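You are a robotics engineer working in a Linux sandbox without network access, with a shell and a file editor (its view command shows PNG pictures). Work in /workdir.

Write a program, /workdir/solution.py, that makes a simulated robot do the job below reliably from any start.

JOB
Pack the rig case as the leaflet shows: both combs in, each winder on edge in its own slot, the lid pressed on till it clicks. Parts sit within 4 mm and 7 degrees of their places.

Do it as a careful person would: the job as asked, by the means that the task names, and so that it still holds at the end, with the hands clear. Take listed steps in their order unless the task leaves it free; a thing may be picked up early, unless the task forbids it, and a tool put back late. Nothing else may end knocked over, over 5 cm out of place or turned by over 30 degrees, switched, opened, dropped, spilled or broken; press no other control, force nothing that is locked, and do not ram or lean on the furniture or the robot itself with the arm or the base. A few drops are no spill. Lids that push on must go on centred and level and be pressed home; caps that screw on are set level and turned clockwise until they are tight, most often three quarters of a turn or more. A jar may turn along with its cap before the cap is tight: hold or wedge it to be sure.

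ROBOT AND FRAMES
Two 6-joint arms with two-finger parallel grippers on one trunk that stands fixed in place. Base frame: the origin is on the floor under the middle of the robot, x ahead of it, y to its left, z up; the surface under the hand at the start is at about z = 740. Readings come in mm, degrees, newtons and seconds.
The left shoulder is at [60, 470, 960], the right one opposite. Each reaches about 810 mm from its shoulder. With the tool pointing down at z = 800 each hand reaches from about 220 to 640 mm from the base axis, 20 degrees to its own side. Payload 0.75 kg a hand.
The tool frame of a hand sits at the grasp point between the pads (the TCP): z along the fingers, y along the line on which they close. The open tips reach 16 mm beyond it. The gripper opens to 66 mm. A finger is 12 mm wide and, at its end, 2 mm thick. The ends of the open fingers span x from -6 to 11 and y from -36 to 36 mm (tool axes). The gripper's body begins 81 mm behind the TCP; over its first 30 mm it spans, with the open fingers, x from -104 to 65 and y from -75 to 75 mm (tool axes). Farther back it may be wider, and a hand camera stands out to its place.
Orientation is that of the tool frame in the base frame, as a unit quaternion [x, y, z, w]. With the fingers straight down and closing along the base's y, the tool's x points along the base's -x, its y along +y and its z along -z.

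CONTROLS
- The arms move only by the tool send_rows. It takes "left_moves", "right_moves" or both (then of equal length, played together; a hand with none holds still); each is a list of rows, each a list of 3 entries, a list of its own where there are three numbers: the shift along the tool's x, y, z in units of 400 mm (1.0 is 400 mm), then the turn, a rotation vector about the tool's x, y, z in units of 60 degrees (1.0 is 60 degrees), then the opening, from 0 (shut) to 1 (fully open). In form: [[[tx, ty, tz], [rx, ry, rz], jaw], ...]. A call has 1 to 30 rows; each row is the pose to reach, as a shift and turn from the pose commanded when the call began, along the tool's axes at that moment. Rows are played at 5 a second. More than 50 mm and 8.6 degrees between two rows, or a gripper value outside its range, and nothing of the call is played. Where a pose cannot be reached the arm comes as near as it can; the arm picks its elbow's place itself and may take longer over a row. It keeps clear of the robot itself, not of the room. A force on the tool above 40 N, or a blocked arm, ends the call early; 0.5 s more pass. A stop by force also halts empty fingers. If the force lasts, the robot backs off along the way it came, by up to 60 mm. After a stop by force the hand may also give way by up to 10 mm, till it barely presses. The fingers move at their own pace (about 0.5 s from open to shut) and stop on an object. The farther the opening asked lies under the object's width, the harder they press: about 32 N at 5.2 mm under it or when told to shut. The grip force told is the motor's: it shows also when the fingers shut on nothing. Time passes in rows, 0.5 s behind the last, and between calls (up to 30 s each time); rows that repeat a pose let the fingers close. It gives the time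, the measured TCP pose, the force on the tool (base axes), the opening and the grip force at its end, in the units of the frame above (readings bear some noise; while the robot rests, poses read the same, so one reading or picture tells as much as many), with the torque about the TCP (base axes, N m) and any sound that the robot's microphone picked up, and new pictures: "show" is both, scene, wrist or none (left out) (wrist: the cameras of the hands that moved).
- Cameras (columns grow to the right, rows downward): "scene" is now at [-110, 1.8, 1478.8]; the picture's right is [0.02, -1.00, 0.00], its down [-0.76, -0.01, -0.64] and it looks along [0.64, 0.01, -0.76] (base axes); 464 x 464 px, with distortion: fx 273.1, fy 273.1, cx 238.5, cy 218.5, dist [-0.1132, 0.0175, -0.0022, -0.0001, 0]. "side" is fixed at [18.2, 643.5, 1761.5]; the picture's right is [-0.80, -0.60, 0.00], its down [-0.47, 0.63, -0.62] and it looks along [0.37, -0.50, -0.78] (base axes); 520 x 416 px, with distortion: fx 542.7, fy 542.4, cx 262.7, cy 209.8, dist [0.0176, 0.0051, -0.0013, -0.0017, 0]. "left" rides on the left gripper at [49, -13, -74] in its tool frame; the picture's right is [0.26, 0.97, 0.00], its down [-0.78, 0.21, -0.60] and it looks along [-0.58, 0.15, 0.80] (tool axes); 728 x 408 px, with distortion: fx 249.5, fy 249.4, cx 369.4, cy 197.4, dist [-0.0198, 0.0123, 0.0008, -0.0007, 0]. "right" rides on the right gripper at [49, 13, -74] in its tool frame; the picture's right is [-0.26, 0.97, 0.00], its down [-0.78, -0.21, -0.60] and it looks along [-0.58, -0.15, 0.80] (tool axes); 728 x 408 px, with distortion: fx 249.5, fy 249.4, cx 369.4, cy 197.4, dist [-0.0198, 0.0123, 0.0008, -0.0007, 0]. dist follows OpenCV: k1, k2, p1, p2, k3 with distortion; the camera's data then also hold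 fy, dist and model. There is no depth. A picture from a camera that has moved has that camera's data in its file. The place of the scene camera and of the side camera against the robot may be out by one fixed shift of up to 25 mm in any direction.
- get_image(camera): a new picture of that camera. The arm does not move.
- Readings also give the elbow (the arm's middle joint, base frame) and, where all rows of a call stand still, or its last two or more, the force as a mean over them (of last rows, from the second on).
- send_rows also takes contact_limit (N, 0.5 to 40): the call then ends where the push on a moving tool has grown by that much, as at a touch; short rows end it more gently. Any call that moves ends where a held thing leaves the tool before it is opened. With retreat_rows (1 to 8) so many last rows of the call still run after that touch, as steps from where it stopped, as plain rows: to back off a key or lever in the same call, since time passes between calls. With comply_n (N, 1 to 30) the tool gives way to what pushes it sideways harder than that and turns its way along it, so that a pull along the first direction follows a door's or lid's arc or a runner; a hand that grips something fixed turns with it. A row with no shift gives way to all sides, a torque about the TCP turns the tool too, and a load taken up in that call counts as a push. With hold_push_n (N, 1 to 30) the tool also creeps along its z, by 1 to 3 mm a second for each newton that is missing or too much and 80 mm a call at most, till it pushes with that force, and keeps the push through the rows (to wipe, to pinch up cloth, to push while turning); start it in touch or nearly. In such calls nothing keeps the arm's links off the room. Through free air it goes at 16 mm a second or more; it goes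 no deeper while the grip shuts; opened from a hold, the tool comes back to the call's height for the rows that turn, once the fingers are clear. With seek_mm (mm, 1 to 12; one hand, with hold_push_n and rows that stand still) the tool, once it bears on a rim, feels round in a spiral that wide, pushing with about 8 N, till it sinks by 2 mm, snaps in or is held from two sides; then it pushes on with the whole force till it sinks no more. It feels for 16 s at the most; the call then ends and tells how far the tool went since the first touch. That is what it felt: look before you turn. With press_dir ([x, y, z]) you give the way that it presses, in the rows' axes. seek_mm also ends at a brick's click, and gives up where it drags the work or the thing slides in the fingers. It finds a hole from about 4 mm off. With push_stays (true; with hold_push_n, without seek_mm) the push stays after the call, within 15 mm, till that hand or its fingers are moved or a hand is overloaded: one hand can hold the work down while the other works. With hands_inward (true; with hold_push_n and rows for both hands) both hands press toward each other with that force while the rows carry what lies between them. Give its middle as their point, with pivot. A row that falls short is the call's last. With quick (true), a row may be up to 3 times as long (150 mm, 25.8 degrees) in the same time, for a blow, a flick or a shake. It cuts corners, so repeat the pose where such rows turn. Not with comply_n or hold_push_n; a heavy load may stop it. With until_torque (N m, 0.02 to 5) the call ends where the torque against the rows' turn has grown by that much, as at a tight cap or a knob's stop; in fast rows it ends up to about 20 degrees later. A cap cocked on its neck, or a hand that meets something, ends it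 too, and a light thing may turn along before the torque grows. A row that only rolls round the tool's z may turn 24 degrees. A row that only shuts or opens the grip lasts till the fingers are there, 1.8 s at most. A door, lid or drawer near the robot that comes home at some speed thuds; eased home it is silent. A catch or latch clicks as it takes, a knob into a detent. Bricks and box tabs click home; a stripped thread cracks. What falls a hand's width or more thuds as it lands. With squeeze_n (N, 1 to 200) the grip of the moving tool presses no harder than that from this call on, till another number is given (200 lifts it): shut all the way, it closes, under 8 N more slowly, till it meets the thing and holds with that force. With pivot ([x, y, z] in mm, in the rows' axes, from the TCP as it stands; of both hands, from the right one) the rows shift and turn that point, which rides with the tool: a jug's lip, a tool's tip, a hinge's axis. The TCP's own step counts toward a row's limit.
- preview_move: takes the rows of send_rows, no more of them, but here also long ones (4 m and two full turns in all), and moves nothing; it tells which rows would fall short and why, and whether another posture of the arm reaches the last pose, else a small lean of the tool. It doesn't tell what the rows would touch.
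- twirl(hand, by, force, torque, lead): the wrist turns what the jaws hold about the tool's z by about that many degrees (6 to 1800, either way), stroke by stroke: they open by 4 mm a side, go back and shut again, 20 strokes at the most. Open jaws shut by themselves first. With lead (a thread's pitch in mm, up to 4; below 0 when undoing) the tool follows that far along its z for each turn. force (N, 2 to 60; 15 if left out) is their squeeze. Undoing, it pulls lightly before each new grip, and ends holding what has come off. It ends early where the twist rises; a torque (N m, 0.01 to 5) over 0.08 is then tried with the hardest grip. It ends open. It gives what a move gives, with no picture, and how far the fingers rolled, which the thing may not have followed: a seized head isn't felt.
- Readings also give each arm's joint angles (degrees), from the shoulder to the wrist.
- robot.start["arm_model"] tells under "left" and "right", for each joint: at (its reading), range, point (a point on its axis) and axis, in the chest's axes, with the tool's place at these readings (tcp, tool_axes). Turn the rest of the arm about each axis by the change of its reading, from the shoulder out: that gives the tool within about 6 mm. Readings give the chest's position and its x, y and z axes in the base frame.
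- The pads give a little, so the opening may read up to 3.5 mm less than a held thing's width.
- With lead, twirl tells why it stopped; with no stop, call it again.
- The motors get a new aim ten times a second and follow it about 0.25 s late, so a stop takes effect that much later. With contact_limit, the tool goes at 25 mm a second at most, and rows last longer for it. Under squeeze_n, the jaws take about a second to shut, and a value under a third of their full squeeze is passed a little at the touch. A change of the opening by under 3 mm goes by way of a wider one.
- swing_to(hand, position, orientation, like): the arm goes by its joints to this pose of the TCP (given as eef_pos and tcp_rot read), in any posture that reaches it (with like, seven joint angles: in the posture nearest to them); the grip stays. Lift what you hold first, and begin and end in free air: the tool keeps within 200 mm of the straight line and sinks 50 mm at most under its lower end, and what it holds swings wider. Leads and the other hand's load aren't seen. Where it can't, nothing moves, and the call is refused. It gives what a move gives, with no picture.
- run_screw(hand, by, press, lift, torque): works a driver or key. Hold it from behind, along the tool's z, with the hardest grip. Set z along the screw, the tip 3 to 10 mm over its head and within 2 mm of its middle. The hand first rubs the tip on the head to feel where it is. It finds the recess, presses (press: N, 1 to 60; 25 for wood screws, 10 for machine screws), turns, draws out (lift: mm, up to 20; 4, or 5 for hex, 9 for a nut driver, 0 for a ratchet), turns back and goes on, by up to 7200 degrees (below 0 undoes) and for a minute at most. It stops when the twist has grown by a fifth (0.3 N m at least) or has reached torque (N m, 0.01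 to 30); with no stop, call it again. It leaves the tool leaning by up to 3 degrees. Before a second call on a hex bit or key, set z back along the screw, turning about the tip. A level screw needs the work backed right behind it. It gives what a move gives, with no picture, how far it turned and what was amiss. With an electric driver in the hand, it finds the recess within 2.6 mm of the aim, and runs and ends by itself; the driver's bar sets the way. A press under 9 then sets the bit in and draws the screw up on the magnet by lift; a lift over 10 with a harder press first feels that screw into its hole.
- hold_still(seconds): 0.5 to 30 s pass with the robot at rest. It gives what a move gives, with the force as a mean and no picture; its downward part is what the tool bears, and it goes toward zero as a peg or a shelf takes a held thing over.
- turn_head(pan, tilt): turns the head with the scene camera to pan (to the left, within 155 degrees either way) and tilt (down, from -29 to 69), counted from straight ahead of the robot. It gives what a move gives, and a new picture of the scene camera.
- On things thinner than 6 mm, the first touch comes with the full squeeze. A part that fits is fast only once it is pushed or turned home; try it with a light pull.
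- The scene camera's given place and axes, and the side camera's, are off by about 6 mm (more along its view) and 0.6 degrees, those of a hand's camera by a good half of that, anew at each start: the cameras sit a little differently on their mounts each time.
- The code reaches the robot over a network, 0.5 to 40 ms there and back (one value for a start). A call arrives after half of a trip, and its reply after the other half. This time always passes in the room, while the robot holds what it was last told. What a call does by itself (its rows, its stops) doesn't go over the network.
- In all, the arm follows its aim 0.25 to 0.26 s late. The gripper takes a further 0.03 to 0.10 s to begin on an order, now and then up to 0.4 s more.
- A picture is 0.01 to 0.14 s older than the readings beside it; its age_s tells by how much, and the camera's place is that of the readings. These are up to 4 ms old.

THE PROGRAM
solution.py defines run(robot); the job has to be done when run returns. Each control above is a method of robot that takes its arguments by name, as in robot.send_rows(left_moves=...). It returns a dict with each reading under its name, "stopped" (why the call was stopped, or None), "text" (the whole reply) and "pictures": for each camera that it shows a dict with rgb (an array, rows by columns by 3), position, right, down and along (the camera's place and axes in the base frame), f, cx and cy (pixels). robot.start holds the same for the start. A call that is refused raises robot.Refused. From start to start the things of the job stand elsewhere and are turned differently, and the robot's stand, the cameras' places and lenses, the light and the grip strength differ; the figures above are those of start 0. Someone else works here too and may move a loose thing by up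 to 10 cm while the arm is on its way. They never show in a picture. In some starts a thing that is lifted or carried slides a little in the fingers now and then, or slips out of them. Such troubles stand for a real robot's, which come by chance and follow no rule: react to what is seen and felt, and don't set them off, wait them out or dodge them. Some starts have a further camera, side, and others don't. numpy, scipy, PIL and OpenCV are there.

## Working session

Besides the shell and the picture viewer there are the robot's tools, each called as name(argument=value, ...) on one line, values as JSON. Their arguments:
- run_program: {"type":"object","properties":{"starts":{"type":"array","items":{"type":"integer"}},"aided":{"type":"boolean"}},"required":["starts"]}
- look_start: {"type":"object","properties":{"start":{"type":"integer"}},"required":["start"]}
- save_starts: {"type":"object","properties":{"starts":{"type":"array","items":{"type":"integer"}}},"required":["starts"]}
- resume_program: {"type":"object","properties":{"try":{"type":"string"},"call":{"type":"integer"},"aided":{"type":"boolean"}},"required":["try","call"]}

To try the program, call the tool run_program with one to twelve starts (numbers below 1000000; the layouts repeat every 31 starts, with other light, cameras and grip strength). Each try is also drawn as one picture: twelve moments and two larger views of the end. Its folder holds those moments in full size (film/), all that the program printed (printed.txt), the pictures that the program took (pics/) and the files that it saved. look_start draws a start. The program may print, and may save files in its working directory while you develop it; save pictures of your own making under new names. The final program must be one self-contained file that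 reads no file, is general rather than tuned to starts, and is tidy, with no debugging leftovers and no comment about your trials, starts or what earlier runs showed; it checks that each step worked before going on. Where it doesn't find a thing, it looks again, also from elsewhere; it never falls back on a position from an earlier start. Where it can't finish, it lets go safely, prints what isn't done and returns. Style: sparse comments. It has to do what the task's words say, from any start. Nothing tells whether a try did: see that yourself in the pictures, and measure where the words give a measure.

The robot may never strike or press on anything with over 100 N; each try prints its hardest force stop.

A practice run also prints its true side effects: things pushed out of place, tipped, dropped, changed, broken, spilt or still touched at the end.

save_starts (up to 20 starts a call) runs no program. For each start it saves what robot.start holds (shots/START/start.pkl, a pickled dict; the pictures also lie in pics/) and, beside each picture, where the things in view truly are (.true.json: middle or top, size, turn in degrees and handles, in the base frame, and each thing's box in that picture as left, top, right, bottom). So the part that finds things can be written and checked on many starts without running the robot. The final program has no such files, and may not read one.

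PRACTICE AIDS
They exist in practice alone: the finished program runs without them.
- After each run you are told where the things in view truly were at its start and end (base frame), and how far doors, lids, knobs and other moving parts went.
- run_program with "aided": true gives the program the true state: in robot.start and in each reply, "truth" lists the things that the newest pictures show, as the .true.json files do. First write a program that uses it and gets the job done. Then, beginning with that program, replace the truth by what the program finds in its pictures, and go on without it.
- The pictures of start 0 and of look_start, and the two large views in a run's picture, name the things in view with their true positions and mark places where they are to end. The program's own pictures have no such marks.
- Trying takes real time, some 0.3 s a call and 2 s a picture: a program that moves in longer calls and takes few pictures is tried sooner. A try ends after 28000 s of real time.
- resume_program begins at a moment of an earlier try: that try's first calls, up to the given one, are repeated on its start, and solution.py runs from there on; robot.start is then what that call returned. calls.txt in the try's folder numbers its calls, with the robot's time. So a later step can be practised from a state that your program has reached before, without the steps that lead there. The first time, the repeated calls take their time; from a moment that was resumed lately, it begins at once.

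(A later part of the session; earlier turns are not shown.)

```bash
cd /workdir && ls && wc -l src/* && cat src/a_geom.py src/b_vision.py
```

```text
G.json
bun.py
bun2.py
dev.py
exp.py
fing.py
kerr.pkl
kerr.py
kerr2.py
pics
probe_lib.py
rec.py
runs
shots
solution.py
src
start0
tab.py
tab.txt
v
  132 src/a_geom.py
  313 src/b_vision.py
   28 src/c_fingers.py
   56 src/d_kit.py
  118 src/e_arm.py
  647 total
import itertools

import cv2
import numpy as np
from scipy import ndimage
from scipy.spatial.transform import Rotation

DEG = np.pi / 180
EX, EY, EZ = np.eye(3)


# ---------------------------------------------------------------- geometry

def rot(vector):
    return cv2.Rodrigues(np.asarray(vector, float))[0]


def rotvec(R):
    return Rotation.from_matrix(R[:3, :3]).as_rotvec()


def pose(p=(0, 0, 0), R=None):
    T = np.eye(4)
    T[:3, 3] = p
    if R is not None:
        T[:3, :3] = R
    return T


def turn(axis, degrees):
    return pose(R=rot(np.asarray(axis) * degrees * DEG))


def inv(T):
    return pose(-T[:3, :3].T @ T[:3, 3], T[:3, :3].T)


def apply(T, points):
    return np.asarray(points) @ T[:3, :3].T + T[:3, 3]


def shifted(T, offset):
    return pose(T[:3, 3] + offset, T[:3, :3])


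def nudged(T, twist):
    """T shifted by twist[:3] and turned about its own origin by twist[3:], in outer axes."""
    return pose(T[:3, 3] + twist[:3], rot(twist[3:]) @ T[:3, :3])


def gap(A, B):
    """The twist that nudges A onto B."""
    return np.r_[B[:3, 3] - A[:3, 3], rotvec(B[:3, :3] @ A[:3, :3].T)]


def norm(v):
    return np.linalg.norm(v, axis=-1)


def unit(v):
    return v / np.maximum(norm(v), 1e-9)[..., None]


def wrap(angle):
    return (angle + np.pi) % (2 * np.pi) - np.pi


def lever(offset):
    """Maps a twist about one point to the same motion about a point `offset` away."""
    M = np.eye(6)
    M[:3, 3:] = np.cross(np.eye(3), offset).T
    return M


class Kinematics:
    """A turret, shoulder and elbow with a spherical wrist; the turret angle counts to the left."""

    JOINTS = [0, 1, 3, 4, 5, 6]

    def __init__(self, model, chest):
        points = np.array(model['point'], float) + chest
        self.sign = np.ones(6)
        self.sign[[0, 3, 5]] = np.sign(model['axis'][0][2])
        self.limits = np.sort(np.array(model['range'])[self.JOINTS] * self.sign[:, None]) * DEG
        self.shoulder = points[1]
        upper = points[3] - points[1]
        self.upper, self.fore = norm(upper), norm(points[5] - points[3])
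        self.hand = norm(np.array(model['tcp']) + chest - points[5])
        heading = model['at'][0] * self.sign[0] * DEG
        outward = upper @ [np.cos(heading), np.sin(heading), 0]
        self.bend = np.arctan2(outward, upper[2]) - model['at'][1] * DEG

    def angles(self, reading):
        return np.array(reading)[self.JOINTS] * self.sign * DEG

    def chain(self, q):
        """The tool's pose, with a point on each joint's axis and the axes."""
        R0 = rot(EZ * q[0])
        elbow = self.shoulder + R0 @ rot(EY * (q[1] + self.bend)) @ EZ * self.upper
        R2 = R0 @ rot(EY * (q[1] + q[2]))
        wrist = elbow + R2[:, 2] * self.fore
        R3 = R2 @ rot(EZ * q[3])
        R = R3 @ rot(EY * q[4]) @ rot(EZ * q[5])
        points = np.array([self.shoulder, self.shoulder, elbow, wrist, wrist, wrist])
        axes = np.array([EZ, R0[:, 1], R0[:, 1], R2[:, 2], R3[:, 1], R[:, 2]])
        return pose(wrist + R[:, 2] * self.hand, R), points, axes

    def forward(self, q):
        return self.chain(q)[0]

    def jacobian(self, q):
        T, points, axes = self.chain(q)
        return np.vstack([np.cross(axes, T[:3, 3] - points).T, axes.T])

    def inverse(self, T, flip=False):
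        """Joint angles for a pose or a stack of poses; NaN where the arm is too short."""
        R = T[..., :3, :3]
        w = T[..., :3, 3] - R[..., 2] * self.hand - self.shoulder
        a, b, d = self.upper, self.fore, norm(w)
        with np.errstate(invalid='ignore'):
            q0 = np.arctan2(w[..., 1], w[..., 0])
            slope = np.arccos(w[..., 2] / d)
            q1 = slope - np.arccos((a * a + d * d - b * b) / (2 * a * d)) - self.bend
            q12 = slope + np.arccos((b * b + d * d - a * a) / (2 * b * d))
        c0, s0, c, s = np.cos(q0), np.sin(q0), np.cos(q12), np.sin(q12)
        rows = [[c0 * c, s0 * c, -s], [-s0, c0, 0 * c], [c0 * s, s0 * s, c]]
        W = np.moveaxis(np.array(rows), (0, 1), (-2, -1)) @ R
        k = -1 if flip else 1
        q3 = np.arctan2(k * W[..., 1, 2], k * W[..., 0, 2])
        q4 = k * np.arccos(np.clip(W[..., 2, 2], -1, 1))
        q5 = np.arctan2(k * W[..., 2, 1], -k * W[..., 2, 0])
        return np.stack([q0, q1, q12 - q1, q3, q4, q5], -1)


# ---------------------------------------------------------------- edge fitting

PAINTS = {
    'none': (90, 90, 90), 'table': (175, 140, 100), 'board': (118, 122, 118), 'line': (190, 192, 188),
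    'block': (175, 142, 95), 'case': (48, 49, 53), 'rib': (105, 107, 112), 'comb': (205, 205, 200),
    'lid': (96, 108, 108), 'paper': (210, 210, 210), 'red': (170, 38, 42), 'orange': (220, 112, 40),
    'yellow': (205, 172, 38), 'green': (48, 128, 58), 'blue': (34, 76, 168),
}
PAINT = {name: i for i, name in enumerate(PAINTS)}
OPPONENT = np.array([[1 / 3, 1, .5], [1 / 3, -1, .5], [1 / 3, 0, -1]], np.float32)
SIDE_SHADE = -0.45


def features(rgb):
    """Log brightness, red against green, yellow against blue."""
    return np.log(np.asarray(rgb, np.float32) + 12) @ OPPONENT


LOOKS = features(list(PAINTS.values()))


def box(x, y, z, paint):
    return [min(x), min(y), min(z), max(x), max(y), max(z), PAINT[paint]]


class Shape:
    """A rigid set of boxes with points strewn along their edges."""

    def __init__(self, boxes, step=1.5):
        boxes = np.array(boxes, float)
        self.lo, self.hi, self.paint = boxes[:, :3], boxes[:, 3:6], boxes[:, 6].astype(int)
        self.extent = np.array([self.lo.min(0), self.hi.max(0)])
        rows = []
        for i, size in enumerate(self.hi - self.lo):
            if self.paint[i] == PAINT['table']:
                continue
            for axis, a, b in itertools.product(range(3), (0, 1), (0, 1)):
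                pitch = step if size[axis] < 300 else 2 * step
                n = int(round(size[axis] / pitch))
                part = np.tile(np.r_[np.roll([0., a, b], axis), axis, i, pitch], (n, 1))
                part[:, axis] = (np.arange(n) + .5) / max(n, 1)
                rows.append(part)
        rows = np.vstack(rows)
        fraction, owner = rows[:, :3], rows[:, 4].astype(int)
        self.points = self.lo[owner] + fraction * (self.hi - self.lo)[owner]
        self.along = np.eye(3)[rows[:, 3].astype(int)]
        self.faces = (2 * fraction - 1) * (1 - self.along)
        self.step = rows[:, 5]

    def distance(self, points):
        """Signed distance of points, in the shape's own frame, from its outline box."""
        d = np.maximum(self.extent[0] - points, points - self.extent[1])
        return norm(np.maximum(d, 0)) + np.minimum(d.max(-1), 0)


def slabs(origin, rays, lo, hi):
    step = 1 / np.where(abs(rays) < 1e-7, 1e-7, rays).astype(np.float32).T[:, :, None]
    a = (lo - origin).astype(np.float32).T[:, None] * step
    b = (hi - origin).astype(np.float32).T[:, None] * step
    enter = np.minimum(a, b)
    near, far = enter.max(0), np.maximum(a, b).min(0)
    return np.where((near <= far) & (far > 0), near, np.inf), enter


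def cast(origin, rays, bodies):
    """What each ray meets first among (shape, pose) pairs: distance, paint, body, how far the face looks up."""
    depth, upward = np.full(len(rays), np.inf), np.ones(len(rays))
    paint, owner = np.zeros(len(rays), int), np.full(len(rays), -1)
    for k, (shape, T) in enumerate(bodies):
        o, d = apply(inv(T), origin), rays @ T[:3, :3]
        i = np.flatnonzero(slabs(o, d, shape.extent[:1], shape.extent[1:])[0][:, 0] < depth)
        if not len(i):
            continue
        near, enter = slabs(o, d[i], shape.lo, shape.hi)
        rows, first = np.arange(len(i)), near.argmin(1)
        closer = near[rows, first] < depth[i]
        i, rows, first = i[closer], rows[closer], first[closer]
        depth[i], paint[i], owner[i] = near[rows, first], shape.paint[first], k
        axis = enter[:, rows, first].argmax(0)
        upward[i] = -np.sign(d[i, axis]) * T[2, axis]
    return depth, paint, owner, upward


class Edges:
    """Model points with their edge direction and the change of colour expected across the edge."""

    def __init__(self, points, along, change):
        self.points, self.along, self.change = points, along, change
        weight = change * [0.25, 1, 1]
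        self.weight = (weight / np.maximum((weight * change).sum(1), 1e-6)[:, None]).astype(np.float32)

    def __len__(self):
        return len(self.points)

    def moved(self, T):
        return Edges(apply(T, self.points), self.along @ T[:3, :3].T, self.change)


class Fit:
    def __init__(self, motion, cov, matched=0, share=0.):
        self.motion, self.cov, self.matched, self.share = motion, cov, matched, share
        self.info, self.pull = np.zeros((6, 6)), np.zeros(6)


class View:
    """One picture with its lens, its camera's pose and the pixels that are not hidden."""

    def __init__(self, picture):
        self.rgb = np.asarray(picture['rgb'], np.float32)
        self.features = features(cv2.GaussianBlur(self.rgb, (0, 0), 0.7))
        self.focal = np.array([picture['f'], picture.get('fy', picture['f'])])
        self.centre = np.array([picture['cx'], picture['cy']])
        self.dist = np.array(picture.get('dist', np.zeros(5)), float)
        u, _, vt = np.linalg.svd(np.c_[picture['right'], picture['down'], picture['along']])
        self.pose = pose(picture['position'], u @ vt)
        self.clear = np.zeros(self.rgb.shape[:2], np.uint8)
        self.clear[2:-2, 2:-2] = 1

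    def project(self, points):
        c = apply(inv(self.pose), points)
        x, y = np.moveaxis(c[..., :2] / np.maximum(c[..., 2:], 1.), -1, 0)
        k1, k2, p1, p2, k3 = self.dist
        r = np.minimum(x * x + y * y, 4)
        gain = 1 + r * (k1 + r * (k2 + r * k3))
        a, b = np.clip(x, -2, 2), np.clip(y, -2, 2)
        bent = [x * gain + 2 * p1 * a * b + p2 * (r + 2 * a * a), y * gain + p1 * (r + 2 * b * b) + 2 * p2 * a * b]
        return np.stack(bent, -1) * self.focal + self.centre

    def rays(self, pixels):
        flat = (np.asarray(pixels, float).reshape(-1, 1, 2) - self.centre) / self.focal
        xy = cv2.undistortPoints(flat, np.eye(3), self.dist)[:, 0]
        return unit(np.c_[xy, np.ones(len(xy))]) @ self.pose[:3, :3].T

    def on_level(self, pixels, z):
        rays, eye = self.rays(pixels), self.pose[:3, 3]
        return eye + rays * ((z - eye[2]) / np.minimum(rays[:, 2], -1e-3))[:, None]

    def shows(self, pixels):
        h, w = self.clear.shape
        return self.clear[np.clip(pixels[..., 1] + .5, 0, h - 1).astype(int),
                          np.clip(pixels[..., 0] + .5, 0, w - 1).astype(int)] > 0

    def sees(self, points):
        return self.shows(self.project(points)) & ((points - self.pose[:3, 3]) @ self.pose[:3, 2] > 10)

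    def hide(self, corners, margin=2):
        """Masks the convex body with these corners."""
        depth = (corners - self.pose[:3, 3]) @ self.pose[:3, 2] - 4
        cuts = [corners[i] + (corners[j] - corners[i]) * depth[i] / (depth[i] - depth[j])
                for i in np.flatnonzero(depth > 0) for j in np.flatnonzero(depth <= 0)]
        if depth.max() > 0:
            hull = cv2.convexHull(np.round(self.project(np.vstack([corners[depth > 0]] + cuts))).astype(np.int32))
            cv2.fillConvexPoly(self.clear, hull, 0)
            cv2.polylines(self.clear, [hull], True, 0, 2 * margin + 1)

    def across(self, points, along):
        """Pixels, unit normals in the picture and pixels per mm along the edge."""
        pixels = self.project(points)
        tangent = self.project(points + along * .5) - pixels
        return pixels, unit(tangent)[:, ::-1] * [1, -1], 2 * norm(tangent)

    def edges(self, bodies, others=(), spacing=6., reach=700.):
        """The edges of the (shape, pose) pairs that should show among the others."""
        eye, found = self.pose[:3, 3], []
        for shape, T in bodies:
            toward, points = apply(inv(T), eye) - shape.points, apply(T, shape.points)
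            i = ((shape.faces * toward).max(1) > 0) & (norm(toward) < reach) & self.sees(points)
            points, along = points[i], shape.along[i] @ T[:3, :3].T
            pixels, normals, scale = self.across(points, along)
            keep = np.diff(np.cumsum(scale * shape.step[i]) // spacing, prepend=0) > 0
            found.append([a[keep] for a in (points, along, pixels, normals)])
        points, along, pixels, normals = (np.vstack(a) for a in zip(*found))
        if not len(points):
            return Edges(points, along, points)
        rays = self.rays(np.vstack([pixels - .6 * normals, pixels + .6 * normals]))
        depth, paint, owner, upward = (a.reshape(2, -1) for a in cast(eye, rays, [*bodies, *others]))
        look = LOOKS[paint].astype(float)
        look[..., 0] += SIDE_SHADE * (1 - np.clip(upward, 0, 1)) * (paint != PAINT['case'])
        change = look[1] - look[0]
        off = depth - norm(points - eye)
        slack = 1.5 + .015 * norm(points - eye)
        keep = ((owner < len(bodies)) & (abs(off) < slack)).any(0) & (off.min(0) > -slack)
        keep &= norm(change) > .25
        return Edges(points[keep], along[keep], change[keep])

    @staticmethod
    def strip(image, pixels, normals, offsets):
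        at = (pixels[:, None] + offsets[..., None] * normals[:, None]).astype(np.float32)
        return cv2.remap(image, at, None, cv2.INTER_LINEAR, borderMode=cv2.BORDER_REPLICATE), at

    def responses(self, edges, pixels, normals, reach):
        """How much each place across each edge looks like that edge, 0 to 1."""
        strip, at = self.strip(self.features, pixels, normals, np.arange(-reach - 1.5, reach + 2)[None])
        step = strip[:, 3:] - strip[:, :-3]
        response = np.einsum('ntc,nc->nt', step, edges.weight)
        scale = np.array([.5, 1, 1], np.float32)
        agree = response * norm(edges.change * scale)[:, None] / (norm(step * scale) + .01)
        shown = self.shows(at)
        response = np.tanh(np.maximum(response - .06, 0) * 2.2) * np.clip(agree * 2 - .5, 0, 1)
        return response, shown[:, 3:] & shown[:, :-3]

    def sharpen(self, pixels, normals, offsets):
        """The steepest place of the colour step near each offset, to a fraction of a pixel."""
        grid = np.arange(-3, 3.1, .5)
        strip = self.strip(self.rgb, pixels, normals, offsets[:, None] + grid)[0]
        slope = np.einsum('ntc,nc->nt', strip[:, 2:] - strip[:, :-2], strip[:, 9] - strip[:, 3])
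        slope = np.maximum(slope - .45 * slope[:, 2:-2].max(1, keepdims=True), 1e-6)
        return offsets + slope @ grid[1:-1] / slope.sum(1)

    def linearise(self, edges, motion, pivot):
        points = apply(motion, edges.points)
        pixels, normals, _ = self.across(points, edges.along @ motion[:3, :3].T)
        shift = ((self.project(points + .1 * np.eye(3)[:, None]) - pixels) * normals).sum(-1).T * 10
        return pixels, normals, np.c_[shift, np.cross(points - apply(motion, pivot), shift)]

    def search(self, edges, pivot, cov):
        """The twist about the pivot that lays the most edges on their like; an annealed random search."""
        pixels, normals, J = self.linearise(edges, np.eye(4), pivot)
        root = np.linalg.cholesky(cov)
        _, sizes, axes = np.linalg.svd(J @ root / np.sqrt(len(J)), full_matrices=False)
        root = root @ axes.T
        A = (J @ root).T.astype(np.float32)
        reach = int(np.clip(3 * np.percentile(norm(A.T), 90), 6, 110))
        response, shown = self.responses(edges, pixels, normals, reach)
        response = np.where(shown, response, 0).astype(np.float32)
        base = np.arange(len(J)) * (2 * reach + 1)
        random = np.random.default_rng(0)
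        z = np.vstack([np.zeros(6), random.normal(size=(2000, 6)) * random.uniform(.4, 1.5, (2000, 1))])
        width = np.clip(.3 * sizes[1], 1.5, 9)
        while True:
            size = 2 * int(round(width * .75)) + 1
            soft = ndimage.uniform_filter1d(ndimage.maximum_filter1d(response, size), size)
            soft = np.where(shown, soft, np.maximum(soft, .25))
            soft[:, [0, -1]] = .1
            at = np.clip(z.astype(np.float32) @ A + (reach + .5), 0, 2 * reach).astype(np.int32)
            score = soft.ravel()[at + base].mean(1) - (z * z).sum(1) * max(.003, .5 / len(J))
            best = z[np.argsort(-score)[:30]]
            if width <= 1.5:
                return root @ best[0]
            jitter = random.normal(size=(750, 6)) * np.minimum(.5, .45 * width / np.maximum(sizes, 1e-6))
            z = np.vstack([best, np.repeat(best, 25, 0) + jitter])
            width *= .7

    def match(self, edges, pixels, normals, width):
        reach = int(2 * width + 1)
        response, shown = self.responses(edges, pixels, normals, reach)
        grid = np.arange(-reach, reach + 1)
        peaks = response * shown * (response >= ndimage.maximum_filter1d(response, 3))
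        peaks[:, [0, -1]] = 0
        k = (peaks * np.exp(-.5 * (grid / (1.3 * width)) ** 2)).argmax(1)
        strength = peaks[np.arange(len(k)), k]
        return self.sharpen(pixels, normals, grid[k]), np.where(strength > .15, strength, 0), shown[:, reach]

    def fit(self, edges_at, pivot, cov, wide=True):
        """The rigid motion of a model, with prior `cov` about `pivot`, that matches the picture.

        edges_at(motion) gives the model's visible edges after such a motion."""
        twist, prior = np.zeros(6), np.linalg.inv(cov)

        def motion():
            return nudged(pose(pivot), twist) @ pose(-pivot)

        if wide:
            edges = edges_at(motion())
            if len(edges) >= 8:
                twist = self.search(edges, pivot, cov)
        for widths in ((5, 3), (2, 1.4, 1.2)) if wide else ((2.5, 1.6, 1.2),):
            edges, start = edges_at(motion()), motion()
            if len(edges) < 8:
                return Fit(np.eye(4), cov)
            for width in widths:
                pixels, normals, J = self.linearise(edges, motion() @ inv(start), apply(start, pivot))
                offset, strength, shown = self.match(edges, pixels, normals, width)
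                step = np.zeros(6)
                for _ in range(4):
                    weight = strength / (1 + ((offset - J @ step) / (.7 * width)) ** 2) ** 2 / 1.5
                    info = J.T @ (J * weight[:, None])
                    step = np.linalg.solve(info + prior, J.T @ (weight * offset) - prior @ twist)
                twist = np.r_[twist[:3] + step[:3], rotvec(rot(step[3:]) @ rot(twist[3:]))]
        good = (strength > 0) & (abs(offset - J @ step) < 1.3)
        result = Fit(motion(), np.linalg.inv(info + prior), good.sum(), good.sum() / max(shown.sum(), 1))
        result.info, result.pull = info, (info + prior) @ twist
        result.edges, result.good = edges, good
        return result

    def locate(self, bodies, others, cov, wide=True, reach=700., spacing=7.):
        """Corrects the camera's pose against bodies that stand still."""
        guess = self.pose

        def edges_at(motion):
            self.pose = inv(motion) @ guess
            edges = self.edges(bodies, others, spacing, reach)
            self.pose = guess
            return edges.moved(motion)

        result = self.fit(edges_at, guess[:3, 3], cov, wide)
        result.pose = inv(result.motion) @ guess
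        return result

    def track(self, body, others, cov, wide=True, spacing=4.):
        """Corrects a body's pose."""
        shape, T = body
        result = self.fit(lambda motion: self.edges([(shape, motion @ T)], others, spacing), T[:3, 3], cov, wide)
        result.pose = result.motion @ T
        return result


def spread(mm, degrees, R=np.eye(3)):
    """A twist covariance from deviations along and about the axes of R."""
    axes = np.kron(np.eye(2), R[:3, :3])
    return axes @ np.diag(np.r_[np.broadcast_to(mm, 3), np.broadcast_to(degrees, 3) * DEG] ** 2) @ axes.T
```

```bash
cd /workdir && cat src/c_fingers.py src/d_kit.py src/e_arm.py rec.py dev.py G.json
```

```text
# ---------------------------------------------------------------- the gripper

TIP = np.array([3., 0, 15.6])


def finger_edges(width):
    """The outline of both fingers as their own camera sees it, in the tool's frame."""
    points, along, change = [], [], []
    back, front = np.array([-1.75, width / 2 - .06, 15.55]), np.array([7.86, width / 2 - .06, 15.5])
    inner, outer, thick = np.array([-.356, .098, -1]), np.array([.206, .421, -1]), 2.7 * EY
    for side in (-1, 1):
        for a, b, n in ((back + 55 * inner, back + 3 * inner, 30),
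                        (.85 * back + .15 * front, .15 * back + .85 * front, 8),
                        (front + thick + 2 * outer, front + thick + 26 * outer, 20)):
            points.append(np.linspace(a, b, n) * [1, side, 1])
            along.append(np.tile(unit(b - a) * [1, side, 1], (n, 1)))
            change.append(np.tile(side * EX, (n, 1)))
    return Edges(np.vstack(points), np.vstack(along), np.vstack(change))


def finger_hulls(width):
    """Convex pieces that cover the fingers; each row is a level z with its x and y spans."""
    blade = [(15.8, -2, 8.2, 0, 2.9), (-55, -27, 23, 6.5, 32.5)]
    knuckle = [(-22, 0, 16, 3.5, 18), (-42, 0, 26, 5.5, 26), (-55, 0, 27, 6, 29), (-80, -29, 22, 5, 34)]
    return [np.array([(x, side * (width / 2 + y), z) for z, x0, x1, y0, y1 in piece for x in (x0, x1) for y in (y0, y1)])
            for side in (-1, 1) for piece in (blade, knuckle)]


# ---------------------------------------------------------------- the kit

COLOURS = ('red', 'orange', 'yellow', 'green', 'blue')
SIDES = (-1, 1)
TABLE_HEIGHT = 740.
BOARD_THICKNESS = 12.
BAY = {'long': 45.65, 'short': -68.85}
SLOT_PITCH = 26.
CASE_FLOOR, CASE_FLANGE, CASE_RIM = 2.5, 18., 24.
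COMB_BASE = 3.


def board_shape():
    """The board with its racks and stops; its origin lies under the middle of the case."""
    boxes = [box((-240, 700), (-650, 750), (-40, -BOARD_THICKNESS), 'table'),
             box((-185, 135), (-390, 390), (-.4, 0), 'board'),
             box((-184.9, 134.9), (-389.9, 389.9), (-BOARD_THICKNESS, -.4), 'block')]
    for s in SIDES:
        boxes += [box((-25 + s * 155.3, -25 + s * 154.1), (-385.3, 385.3), (-.1, .02), 'line'),
                  box((-180.3, 130.3), (s * 385.3, s * 384.1), (-.1, .02), 'line'),
                  box((-44.8, 44.8), (s * 116.6, s * 124.5), (0, 7.7), 'block')]
        boxes += [box((s * 73.5, s * 81.4), (y - 19.9, y + 19.9), (0, 7.7), 'block') for y in (-80, 80)]
        boxes += [box((x + 46 * k + s * 6.2, x + 46 * k + s * 13.7), (y - 21.8, y + 21.8), (0, 7.7), 'block')
                  for k in range(5) for x, y in ((-125, 312.5), (-91, 190.2))]
    return Shape(boxes)


def case_shape():
    boxes = [box((-72, 72), (-115, 115), (0, CASE_FLOOR), 'case'), box((-71, 71), (-25, -22), (0, 20), 'case')]
    for s in SIDES:
        boxes += [box((s * 72.3, s * 70), (-115.2, 115.2), (0, CASE_RIM), 'case'),
                  box((-72.3, 72.3), (s * 115.2, s * 113), (0, CASE_RIM), 'case'),
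                  box((s * 76.45, s * 71), (-119.5, 119.5), (15, 17.7), 'case'),
                  box((-76.45, 76.45), (s * 119.5, s * 114), (15, 17.7), 'case')]
        boxes += [box((s * 70, s * 64.05), (y + t * 15.5, y + t * 18.5), (1, 15.9), 'rib')
                  for t in SIDES for y in BAY.values()]
    return Shape(boxes)


def winder_shape(half, colour):
    rails = [box((-half, half), (-4.45, 4.45), (s * 15, s * 6.8), colour) for s in SIDES]
    return Shape(rails + [box((3.3 - half, half - 3.3), (-4.45, 4.45), (-6.8, 6.8), colour)], 1.)


def comb_shape():
    ends = [-69.4] + [k * SLOT_PITCH + s * 5.55 for k in range(-2, 3) for s in SIDES] + [69.4]
    teeth = [box(ends[i:i + 2], (-14.85, 14.85), (-5.6, 8.2), 'comb') for i in range(0, 12, 2)]
    return Shape(teeth + [box((-69.4, 69.4), (-14.85, 14.85), (-8.5, -5.6), 'comb')], 1.)


def lid_shape():
    posts = [box((s * 43.9, s * 34.7), (-4.5, 4.5), (1, 16), 'blue') for s in SIDES]
    return Shape(posts + [box((-43.9, 43.9), (-5.3, 5.3), (16, 25), 'blue'),
                          box((-119.5, 119.5), (-76.5, 76.5), (-25, 1), 'lid')], 1.)


# ---------------------------------------------------------------- an arm

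class Arm:
    """One arm: its readings, its last command, and a running estimate of where its tool truly is.

    The estimate's state is a shift (3), joint offsets (6), a twist of the tool (6) and a local rest (6)."""

    LOCAL = spread(.7, .15)
    JITTER = spread(.15, .05)
    SAG = np.array([0, 0, .25, 0, .05, 0]) * DEG
    FRICTION = np.array([.11, 1.3, .45, .18, .24, .22]) * DEG

    def __init__(self, start, name):
        self.name = name
        self.side = 1 if name == 'left' else -1
        self.kin = Kinematics(start['arm_model'][name], np.array(start['chest position'], float))
        self.read(start)
        self.aim, self.jaw = self.q.copy(), 66.
        self.way = np.zeros(6)
        self.trim = np.zeros((2, 6))
        self.state = np.zeros(21)
        self.cov = np.diag(np.r_[[12, 12, 5], np.array([.8, .8, 1, 2, 2, 2]) * DEG, [.5] * 3, [.25 * DEG] * 3,
                                 np.zeros(6)] ** 2)
        self.cov[15:, 15:] = self.LOCAL
        self.anchor = self.q.copy()
        self.mount = inv(self.kin.forward(self.q)) @ View(start['pictures'][name]).pose
        self.mount_cov = spread([2.5, 2.5, 4.5], .25, self.mount)
        self.load = self.grip = self.grip_cov = None

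    def read(self, reply):
        q = self.kin.angles(reply[self.name + '_joint angles'])
        told = pose(reply[self.name + '_eef_pos'], Rotation.from_quat(reply[self.name + '_tcp_rot']).as_matrix())
        J, rounding = self.kin.jacobian(q), (.04 * DEG) ** 2
        self.q = q + rounding * J.T @ np.linalg.solve(rounding * J @ J.T + spread(.07, .05), gap(self.kin.forward(q), told))
        self.width = reply[self.name + '_grip_width']
        self.force = np.array(reply[self.name + '_ft_force'])

    def memory(self, q):
        return np.exp(-norm((q - self.anchor) * [1, 1, 1, .5, .5, .3]) / (120 * DEG))

    def tool_at(self, q):
        x = self.state
        T = self.kin.forward(q + x[3:9]) @ pose(x[9:12], rot(x[12:15]))
        return nudged(shifted(T, x[:3]), x[15:] * self.memory(q))

    @property
    def tool(self):
        return self.tool_at(self.q)

    def rough_joints(self, tools):
        T = tools @ inv(pose(self.state[9:12], rot(self.state[12:15])))
        T[..., :3, 3] -= self.state[:3]
        return self.kin.inverse(T) - self.state[3:9]

    def joints(self, tool):
        """The readings at which the tool truly has this pose."""
        q = self.rough_joints(tool)
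        return q if np.isnan(q).any() else self.rough_joints(nudged(tool, -self.state[15:] * self.memory(q)))

    def camera_prior(self):
        """Brings the estimate to the present posture; gives the camera's pose, its sensitivity and its covariance."""
        keep = self.memory(self.q)
        fade = np.r_[np.ones(15), np.full(6, keep)]
        self.state, self.cov, self.anchor = self.state * fade, self.cov * np.outer(fade, fade), self.q.copy()
        self.cov[15:, 15:] += (1 - keep ** 2) * self.LOCAL
        tool = self.tool
        camera = tool @ self.mount
        L = lever(camera[:3, 3] - tool[:3, 3])
        H = L @ np.c_[np.eye(6, 3), self.kin.jacobian(self.q + self.state[3:9]), np.kron(np.eye(2), tool[:3, :3]), np.eye(6)]
        return camera, H, H @ self.cov @ H.T + L @ self.JITTER @ L.T

    def absorb(self, H, prior, fit):
        """Takes in a fit of the camera against the fixed scene."""
        blend = self.cov @ H.T @ np.linalg.inv(np.eye(6) + fit.info @ prior)
        self.state = self.state - blend @ fit.pull
        cov = self.cov - blend @ fit.info @ H @ self.cov
        self.cov = (cov + cov.T) / 2

    def find_mount(self, view):
        """Places the camera on the hand by the outline of the fingers."""
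        view.pose, edges = self.mount, finger_edges(self.width)
        fit = view.fit(edges.moved, self.mount[:3, 3], self.mount_cov + spread(.15, .01))
        if fit.share > .55:
            self.mount, self.mount_cov = inv(fit.motion) @ self.mount, fit.cov

    def lag(self, q, way):
        """How far the joints rest from their command after last turning `way` (-1 to 1 each)."""
        lag = self.SAG - way * self.FRICTION + (1 - way) / 2 * self.trim[0] + (1 + way) / 2 * self.trim[1]
        lag[1] += .003 * DEG * (self.kin.upper * np.sin(q[1] + self.kin.bend) + self.kin.fore * np.sin(q[1] + q[2]))
        return lag

    def aims(self, path):
        """Commands that make the readings follow a path, in spite of sag and friction."""
        aims, before = [], self.q
        for q in path:
            self.way = np.clip(self.way + (q - before) / (self.FRICTION * .15 + .02 * DEG), -1, 1)
            aims.append(q - self.lag(q, self.way))
            before = q
        return aims

    def learn_lag(self, before, gain):
        turned = (self.q - before) * self.way
        surprise = np.clip(self.q - self.aim - self.lag(self.q, self.way), -.6 * DEG, .6 * DEG)
        for j in np.flatnonzero((abs(self.way) > .8) & (turned > -.05 * DEG)):
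            k = int(self.way[j] > 0)
            self.trim[k, j] = np.clip(self.trim[k, j] + gain * surprise[j], -DEG, DEG)

    def rows(self, aims):
        start = inv(self.kin.forward(self.aim))
        steps = [start @ self.kin.forward(q) for q in aims]
        return [[(T[:3, 3] / 400).tolist(), (rotvec(T) / (60 * DEG)).tolist(), self.jaw / 66] for T in steps]

    def strides(self, a, b):
        """The length of a move between two postures, in longest rows."""
        twist = self.kin.jacobian((a + b) / 2) @ (b - a)
        return max(norm(twist[:3]) / 48, norm(twist[3:]) / (8.3 * DEG), abs(b - a).max() / (12 * DEG))


import os, pickle, time, traceback
_F=[None]
def log(*a):
    if _F[0] is None: _F[0]=open(os.environ.get('LOGF','log.txt'),'w')
    with np.printoptions(precision=1,suppress=True,linewidth=200):
        print('[%d %.0fs]'%(Rec.n,Rec.t),*[round(float(x),2) if isinstance(x,(float,np.floating)) else x for x in a],file=_F[0],flush=True)
class Rec:
    n=0;t=0;truth=[]
    def __init__(s,robot):
        s.r=robot;s.start=robot.start;s.Refused=robot.Refused;s.f=None if hasattr(robot,'IS_REPLAY_') and type(robot).__name__=='Replay' else open('rec.pkl','wb');s.put('start',{},s.start)
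    def put(s,name,kw,r):
        if isinstance(r,dict):
            Rec.t=r.get('t',Rec.t)
            if r.get('pictures'): Rec.truth=r.get('truth',Rec.truth)
            r={**r,'pictures':{c:{k:v for k,v in p.items() if k!='rgb'} for c,p in r.get('pictures',{}).items()}}
        if s.f: pickle.dump((name,kw,r),s.f);s.f.flush()
    def __getattr__(s,name):
        def call(**kw):
            Rec.n+=1
            try: r=getattr(s.r,name)(**kw)
            except s.Refused as e:
                s.put(name,kw,str(e)); log('REFUSED',name,e); raise
            s.put(name,kw,r)
            if r.get('stopped'): log('STOPPED',r['stopped'])
            for k in r:
                if 'sound' in k or 'hear' in k: log('SOUND',k,r[k])
            return r
        return call
def true_of(name):
    return [(t['centre'],t['yaw'],t['tilt']) for t in Rec.truth if name in t['name'] and 'yaw' in t]
cv2.setNumThreads(1)
_run=run
def run(robot):
    try: _run(Rec(robot))
    except Exception:
        log(traceback.format_exc()); print('CRASH',traceback.format_exc()[-300:])
        if type(robot).__name__=='Replay': raise
    log('cpu',time.process_time())
import numpy as np, cv2, pickle, json, glob
from scipy.spatial.transform import Rotation as Rot
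def camT(p):
    T=np.eye(4); T[:3,:3]=np.c_[p['right'],p['down'],p['along']]; T[:3,3]=p['position']
    u,_,v=np.linalg.svd(T[:3,:3]); T[:3,:3]=u@v
    return T
def proj(p,X,T=None):
    T=camT(p) if T is None else T
    Xc=(np.asarray(X,float)-T[:3,3])@T[:3,:3]
    x=Xc[...,0]/Xc[...,2]; y=Xc[...,1]/Xc[...,2]; k1,k2,p1,p2,k3=p['dist']; r=x*x+y*y; g=1+k1*r+k2*r*r+k3*r**3
    return np.stack([p['f']*(x*g+2*p1*x*y+p2*(r+2*x*x))+p['cx'],p['fy']*(y*g+p1*(r+2*y*y)+2*p2*x*y)+p['cy']],-1)
def truth(s):
    T={}
    for f in glob.glob(f'shots/{s}/pics/*.true.json'):
        for t in json.load(open(f))['things']:
            if 'size' in t: T[(t['name'],tuple(t['centre']))]=t
    return list(T.values())
def grid(ims,n,name):
    ims=list(ims)
    while len(ims)%n: ims.append(ims[0]*0)
    cv2.imwrite(name,np.vstack([np.hstack(ims[i:i+n]) for i in range(0,len(ims),n)])[...,::-1])
np.set_printoptions(precision=2,suppress=True,linewidth=170)
exec(open('/workdir/src/a_geom.py').read())
def kin(s):
    d=pickle.load(open(f'/workdir/shots/{s}/start.pkl','rb'))
    return {h:Kinematics(d['arm_model'][h],np.array(d['chest position'])) for h in ('left','right')}
exec(open('/workdir/src/b_vision.py').read())
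def draw(v,edges_list,scale=1,gamma=.7,flip=True):
    im=(255*(v.rgb/255.)**gamma).astype(np.uint8)
    im=cv2.resize(im,None,fx=scale,fy=scale,interpolation=cv2.INTER_CUBIC)
    m=cv2.resize(v.clear,None,fx=scale,fy=scale,interpolation=cv2.INTER_NEAREST)==0
    im[m]=im[m]*np.array([1,.8,1])
    for P,col in edges_list:
        for u in (v.project(P)+.5)*scale-.5:
            if abs(u).max()<5000: cv2.circle(im,tuple(np.round(u*8).astype(int).tolist()),8,col,-1,cv2.LINE_AA,3)
    return np.ascontiguousarray(im[::-1,::-1]) if flip else im
def toolT(r,h): return pose(r[h+'_eef_pos'],Rotation.from_quat(r[h+'_tcp_rot']).as_matrix())
exec(open('/workdir/src/c_fingers.py').read())
def mountfit(r,h):
    v=View(r['pictures'][h]); nom=v.pose=inv(toolT(r,h))@v.pose; e=finger_edges(r[h+'_grip_width'])
    f=v.fit(lambda m:Edges(apply(m,e.points),e.along@m[:3,:3].T,e.change),v.pose[:3,3],spread([2.5,2.5,4.5],.25,v.pose))
    return nom,inv(f.motion)@nom
def plot(series,size=(900,220),title=''):
    im=np.full((size[1],size[0],3),255,np.uint8); al=np.concatenate([np.asarray(s,float) for s in series]); lo,hi=np.nanmin(al),np.nanmax(al)+1e-9
    st=10**np.floor(np.log10((hi-lo)/1.5))
    Y=lambda y:int(size[1]-8-(y-lo)/(hi-lo)*(size[1]-16))
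    for y in np.arange(np.ceil(lo/st),hi/st)*st: cv2.line(im,(0,Y(y)),(size[0],Y(y)),(220,220,220)); cv2.putText(im,f'{y:.3g}',(0,Y(y)+4),0,.35,(0,0,0))
    for s,c in zip(series,[(200,0,0),(0,140,0),(0,0,220),(0,0,0),(200,120,0),(160,0,160)]):
        P=np.array([(35+i*(size[0]-45)/max(len(s)-1,1),Y(y)) for i,y in enumerate(s)],np.int32); cv2.polylines(im,[P],False,c,1,cv2.LINE_AA)
        for p in P: cv2.circle(im,tuple(p.tolist()),2,c,-1)
    cv2.putText(im,title,(60,15),0,.5,(0,0,0)); return im
{"fx": 76.44834037009176, "fy": 119.48264345981285, "f0": 14.936858127435265, "f1": 17.66773570687309, "wx": 72.21765432693824, "wy": 115.03070942807511, "wt": 2, "floor": 2, "dy": -23.5, "dt": 1, "dh": 20, "cl": 45.68139548540682, "cs": -68.80593785764222, "rg": 15.494924639996135, "rt": 2.981423632624894, "rl": 6.173383034650051, "rh": 15.919919298409459, "li": 4.72167209262694, "lw": 1.203324147530116, "lx": -125.00189063105321, "sx": -90.93274736205623, "ly": 312.6589103723084, "sy": 190.2942962513007, "bg": 6.225705937368488, "bt": 7.485109940219741, "bl": 21.848390780012057, "bs": 21.792424906899605, "bh": 7.7045487284232985, "kx": 73.45241588621145, "kt": 7.909326474415486, "ky": 80.04355220929575, "kl": 19.861303819806732, "ey": 116.59287047940009, "el": 44.77811558051873, "rail": 8.216279160720468, "notch": 3.299011200677547, "wh": 4.432174130656615, "cp": 26.047691070469163, "sl": 5.578651348069547, "cb": 2.8090168892055636, "cw": 14.830178882233703, "cL": 69.38480127897998, "ch": 16.4574560601592, "lh": 25.913932559102328, "hl": 43.934761178662946, "hw": 5.309761401383507, "hb": 41.03928284880889, "pl": 9.219242718456787, "pw": 4.454209198850579, "Ll": 64.63647269185782, "Ls": 41.20120382835085}
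```

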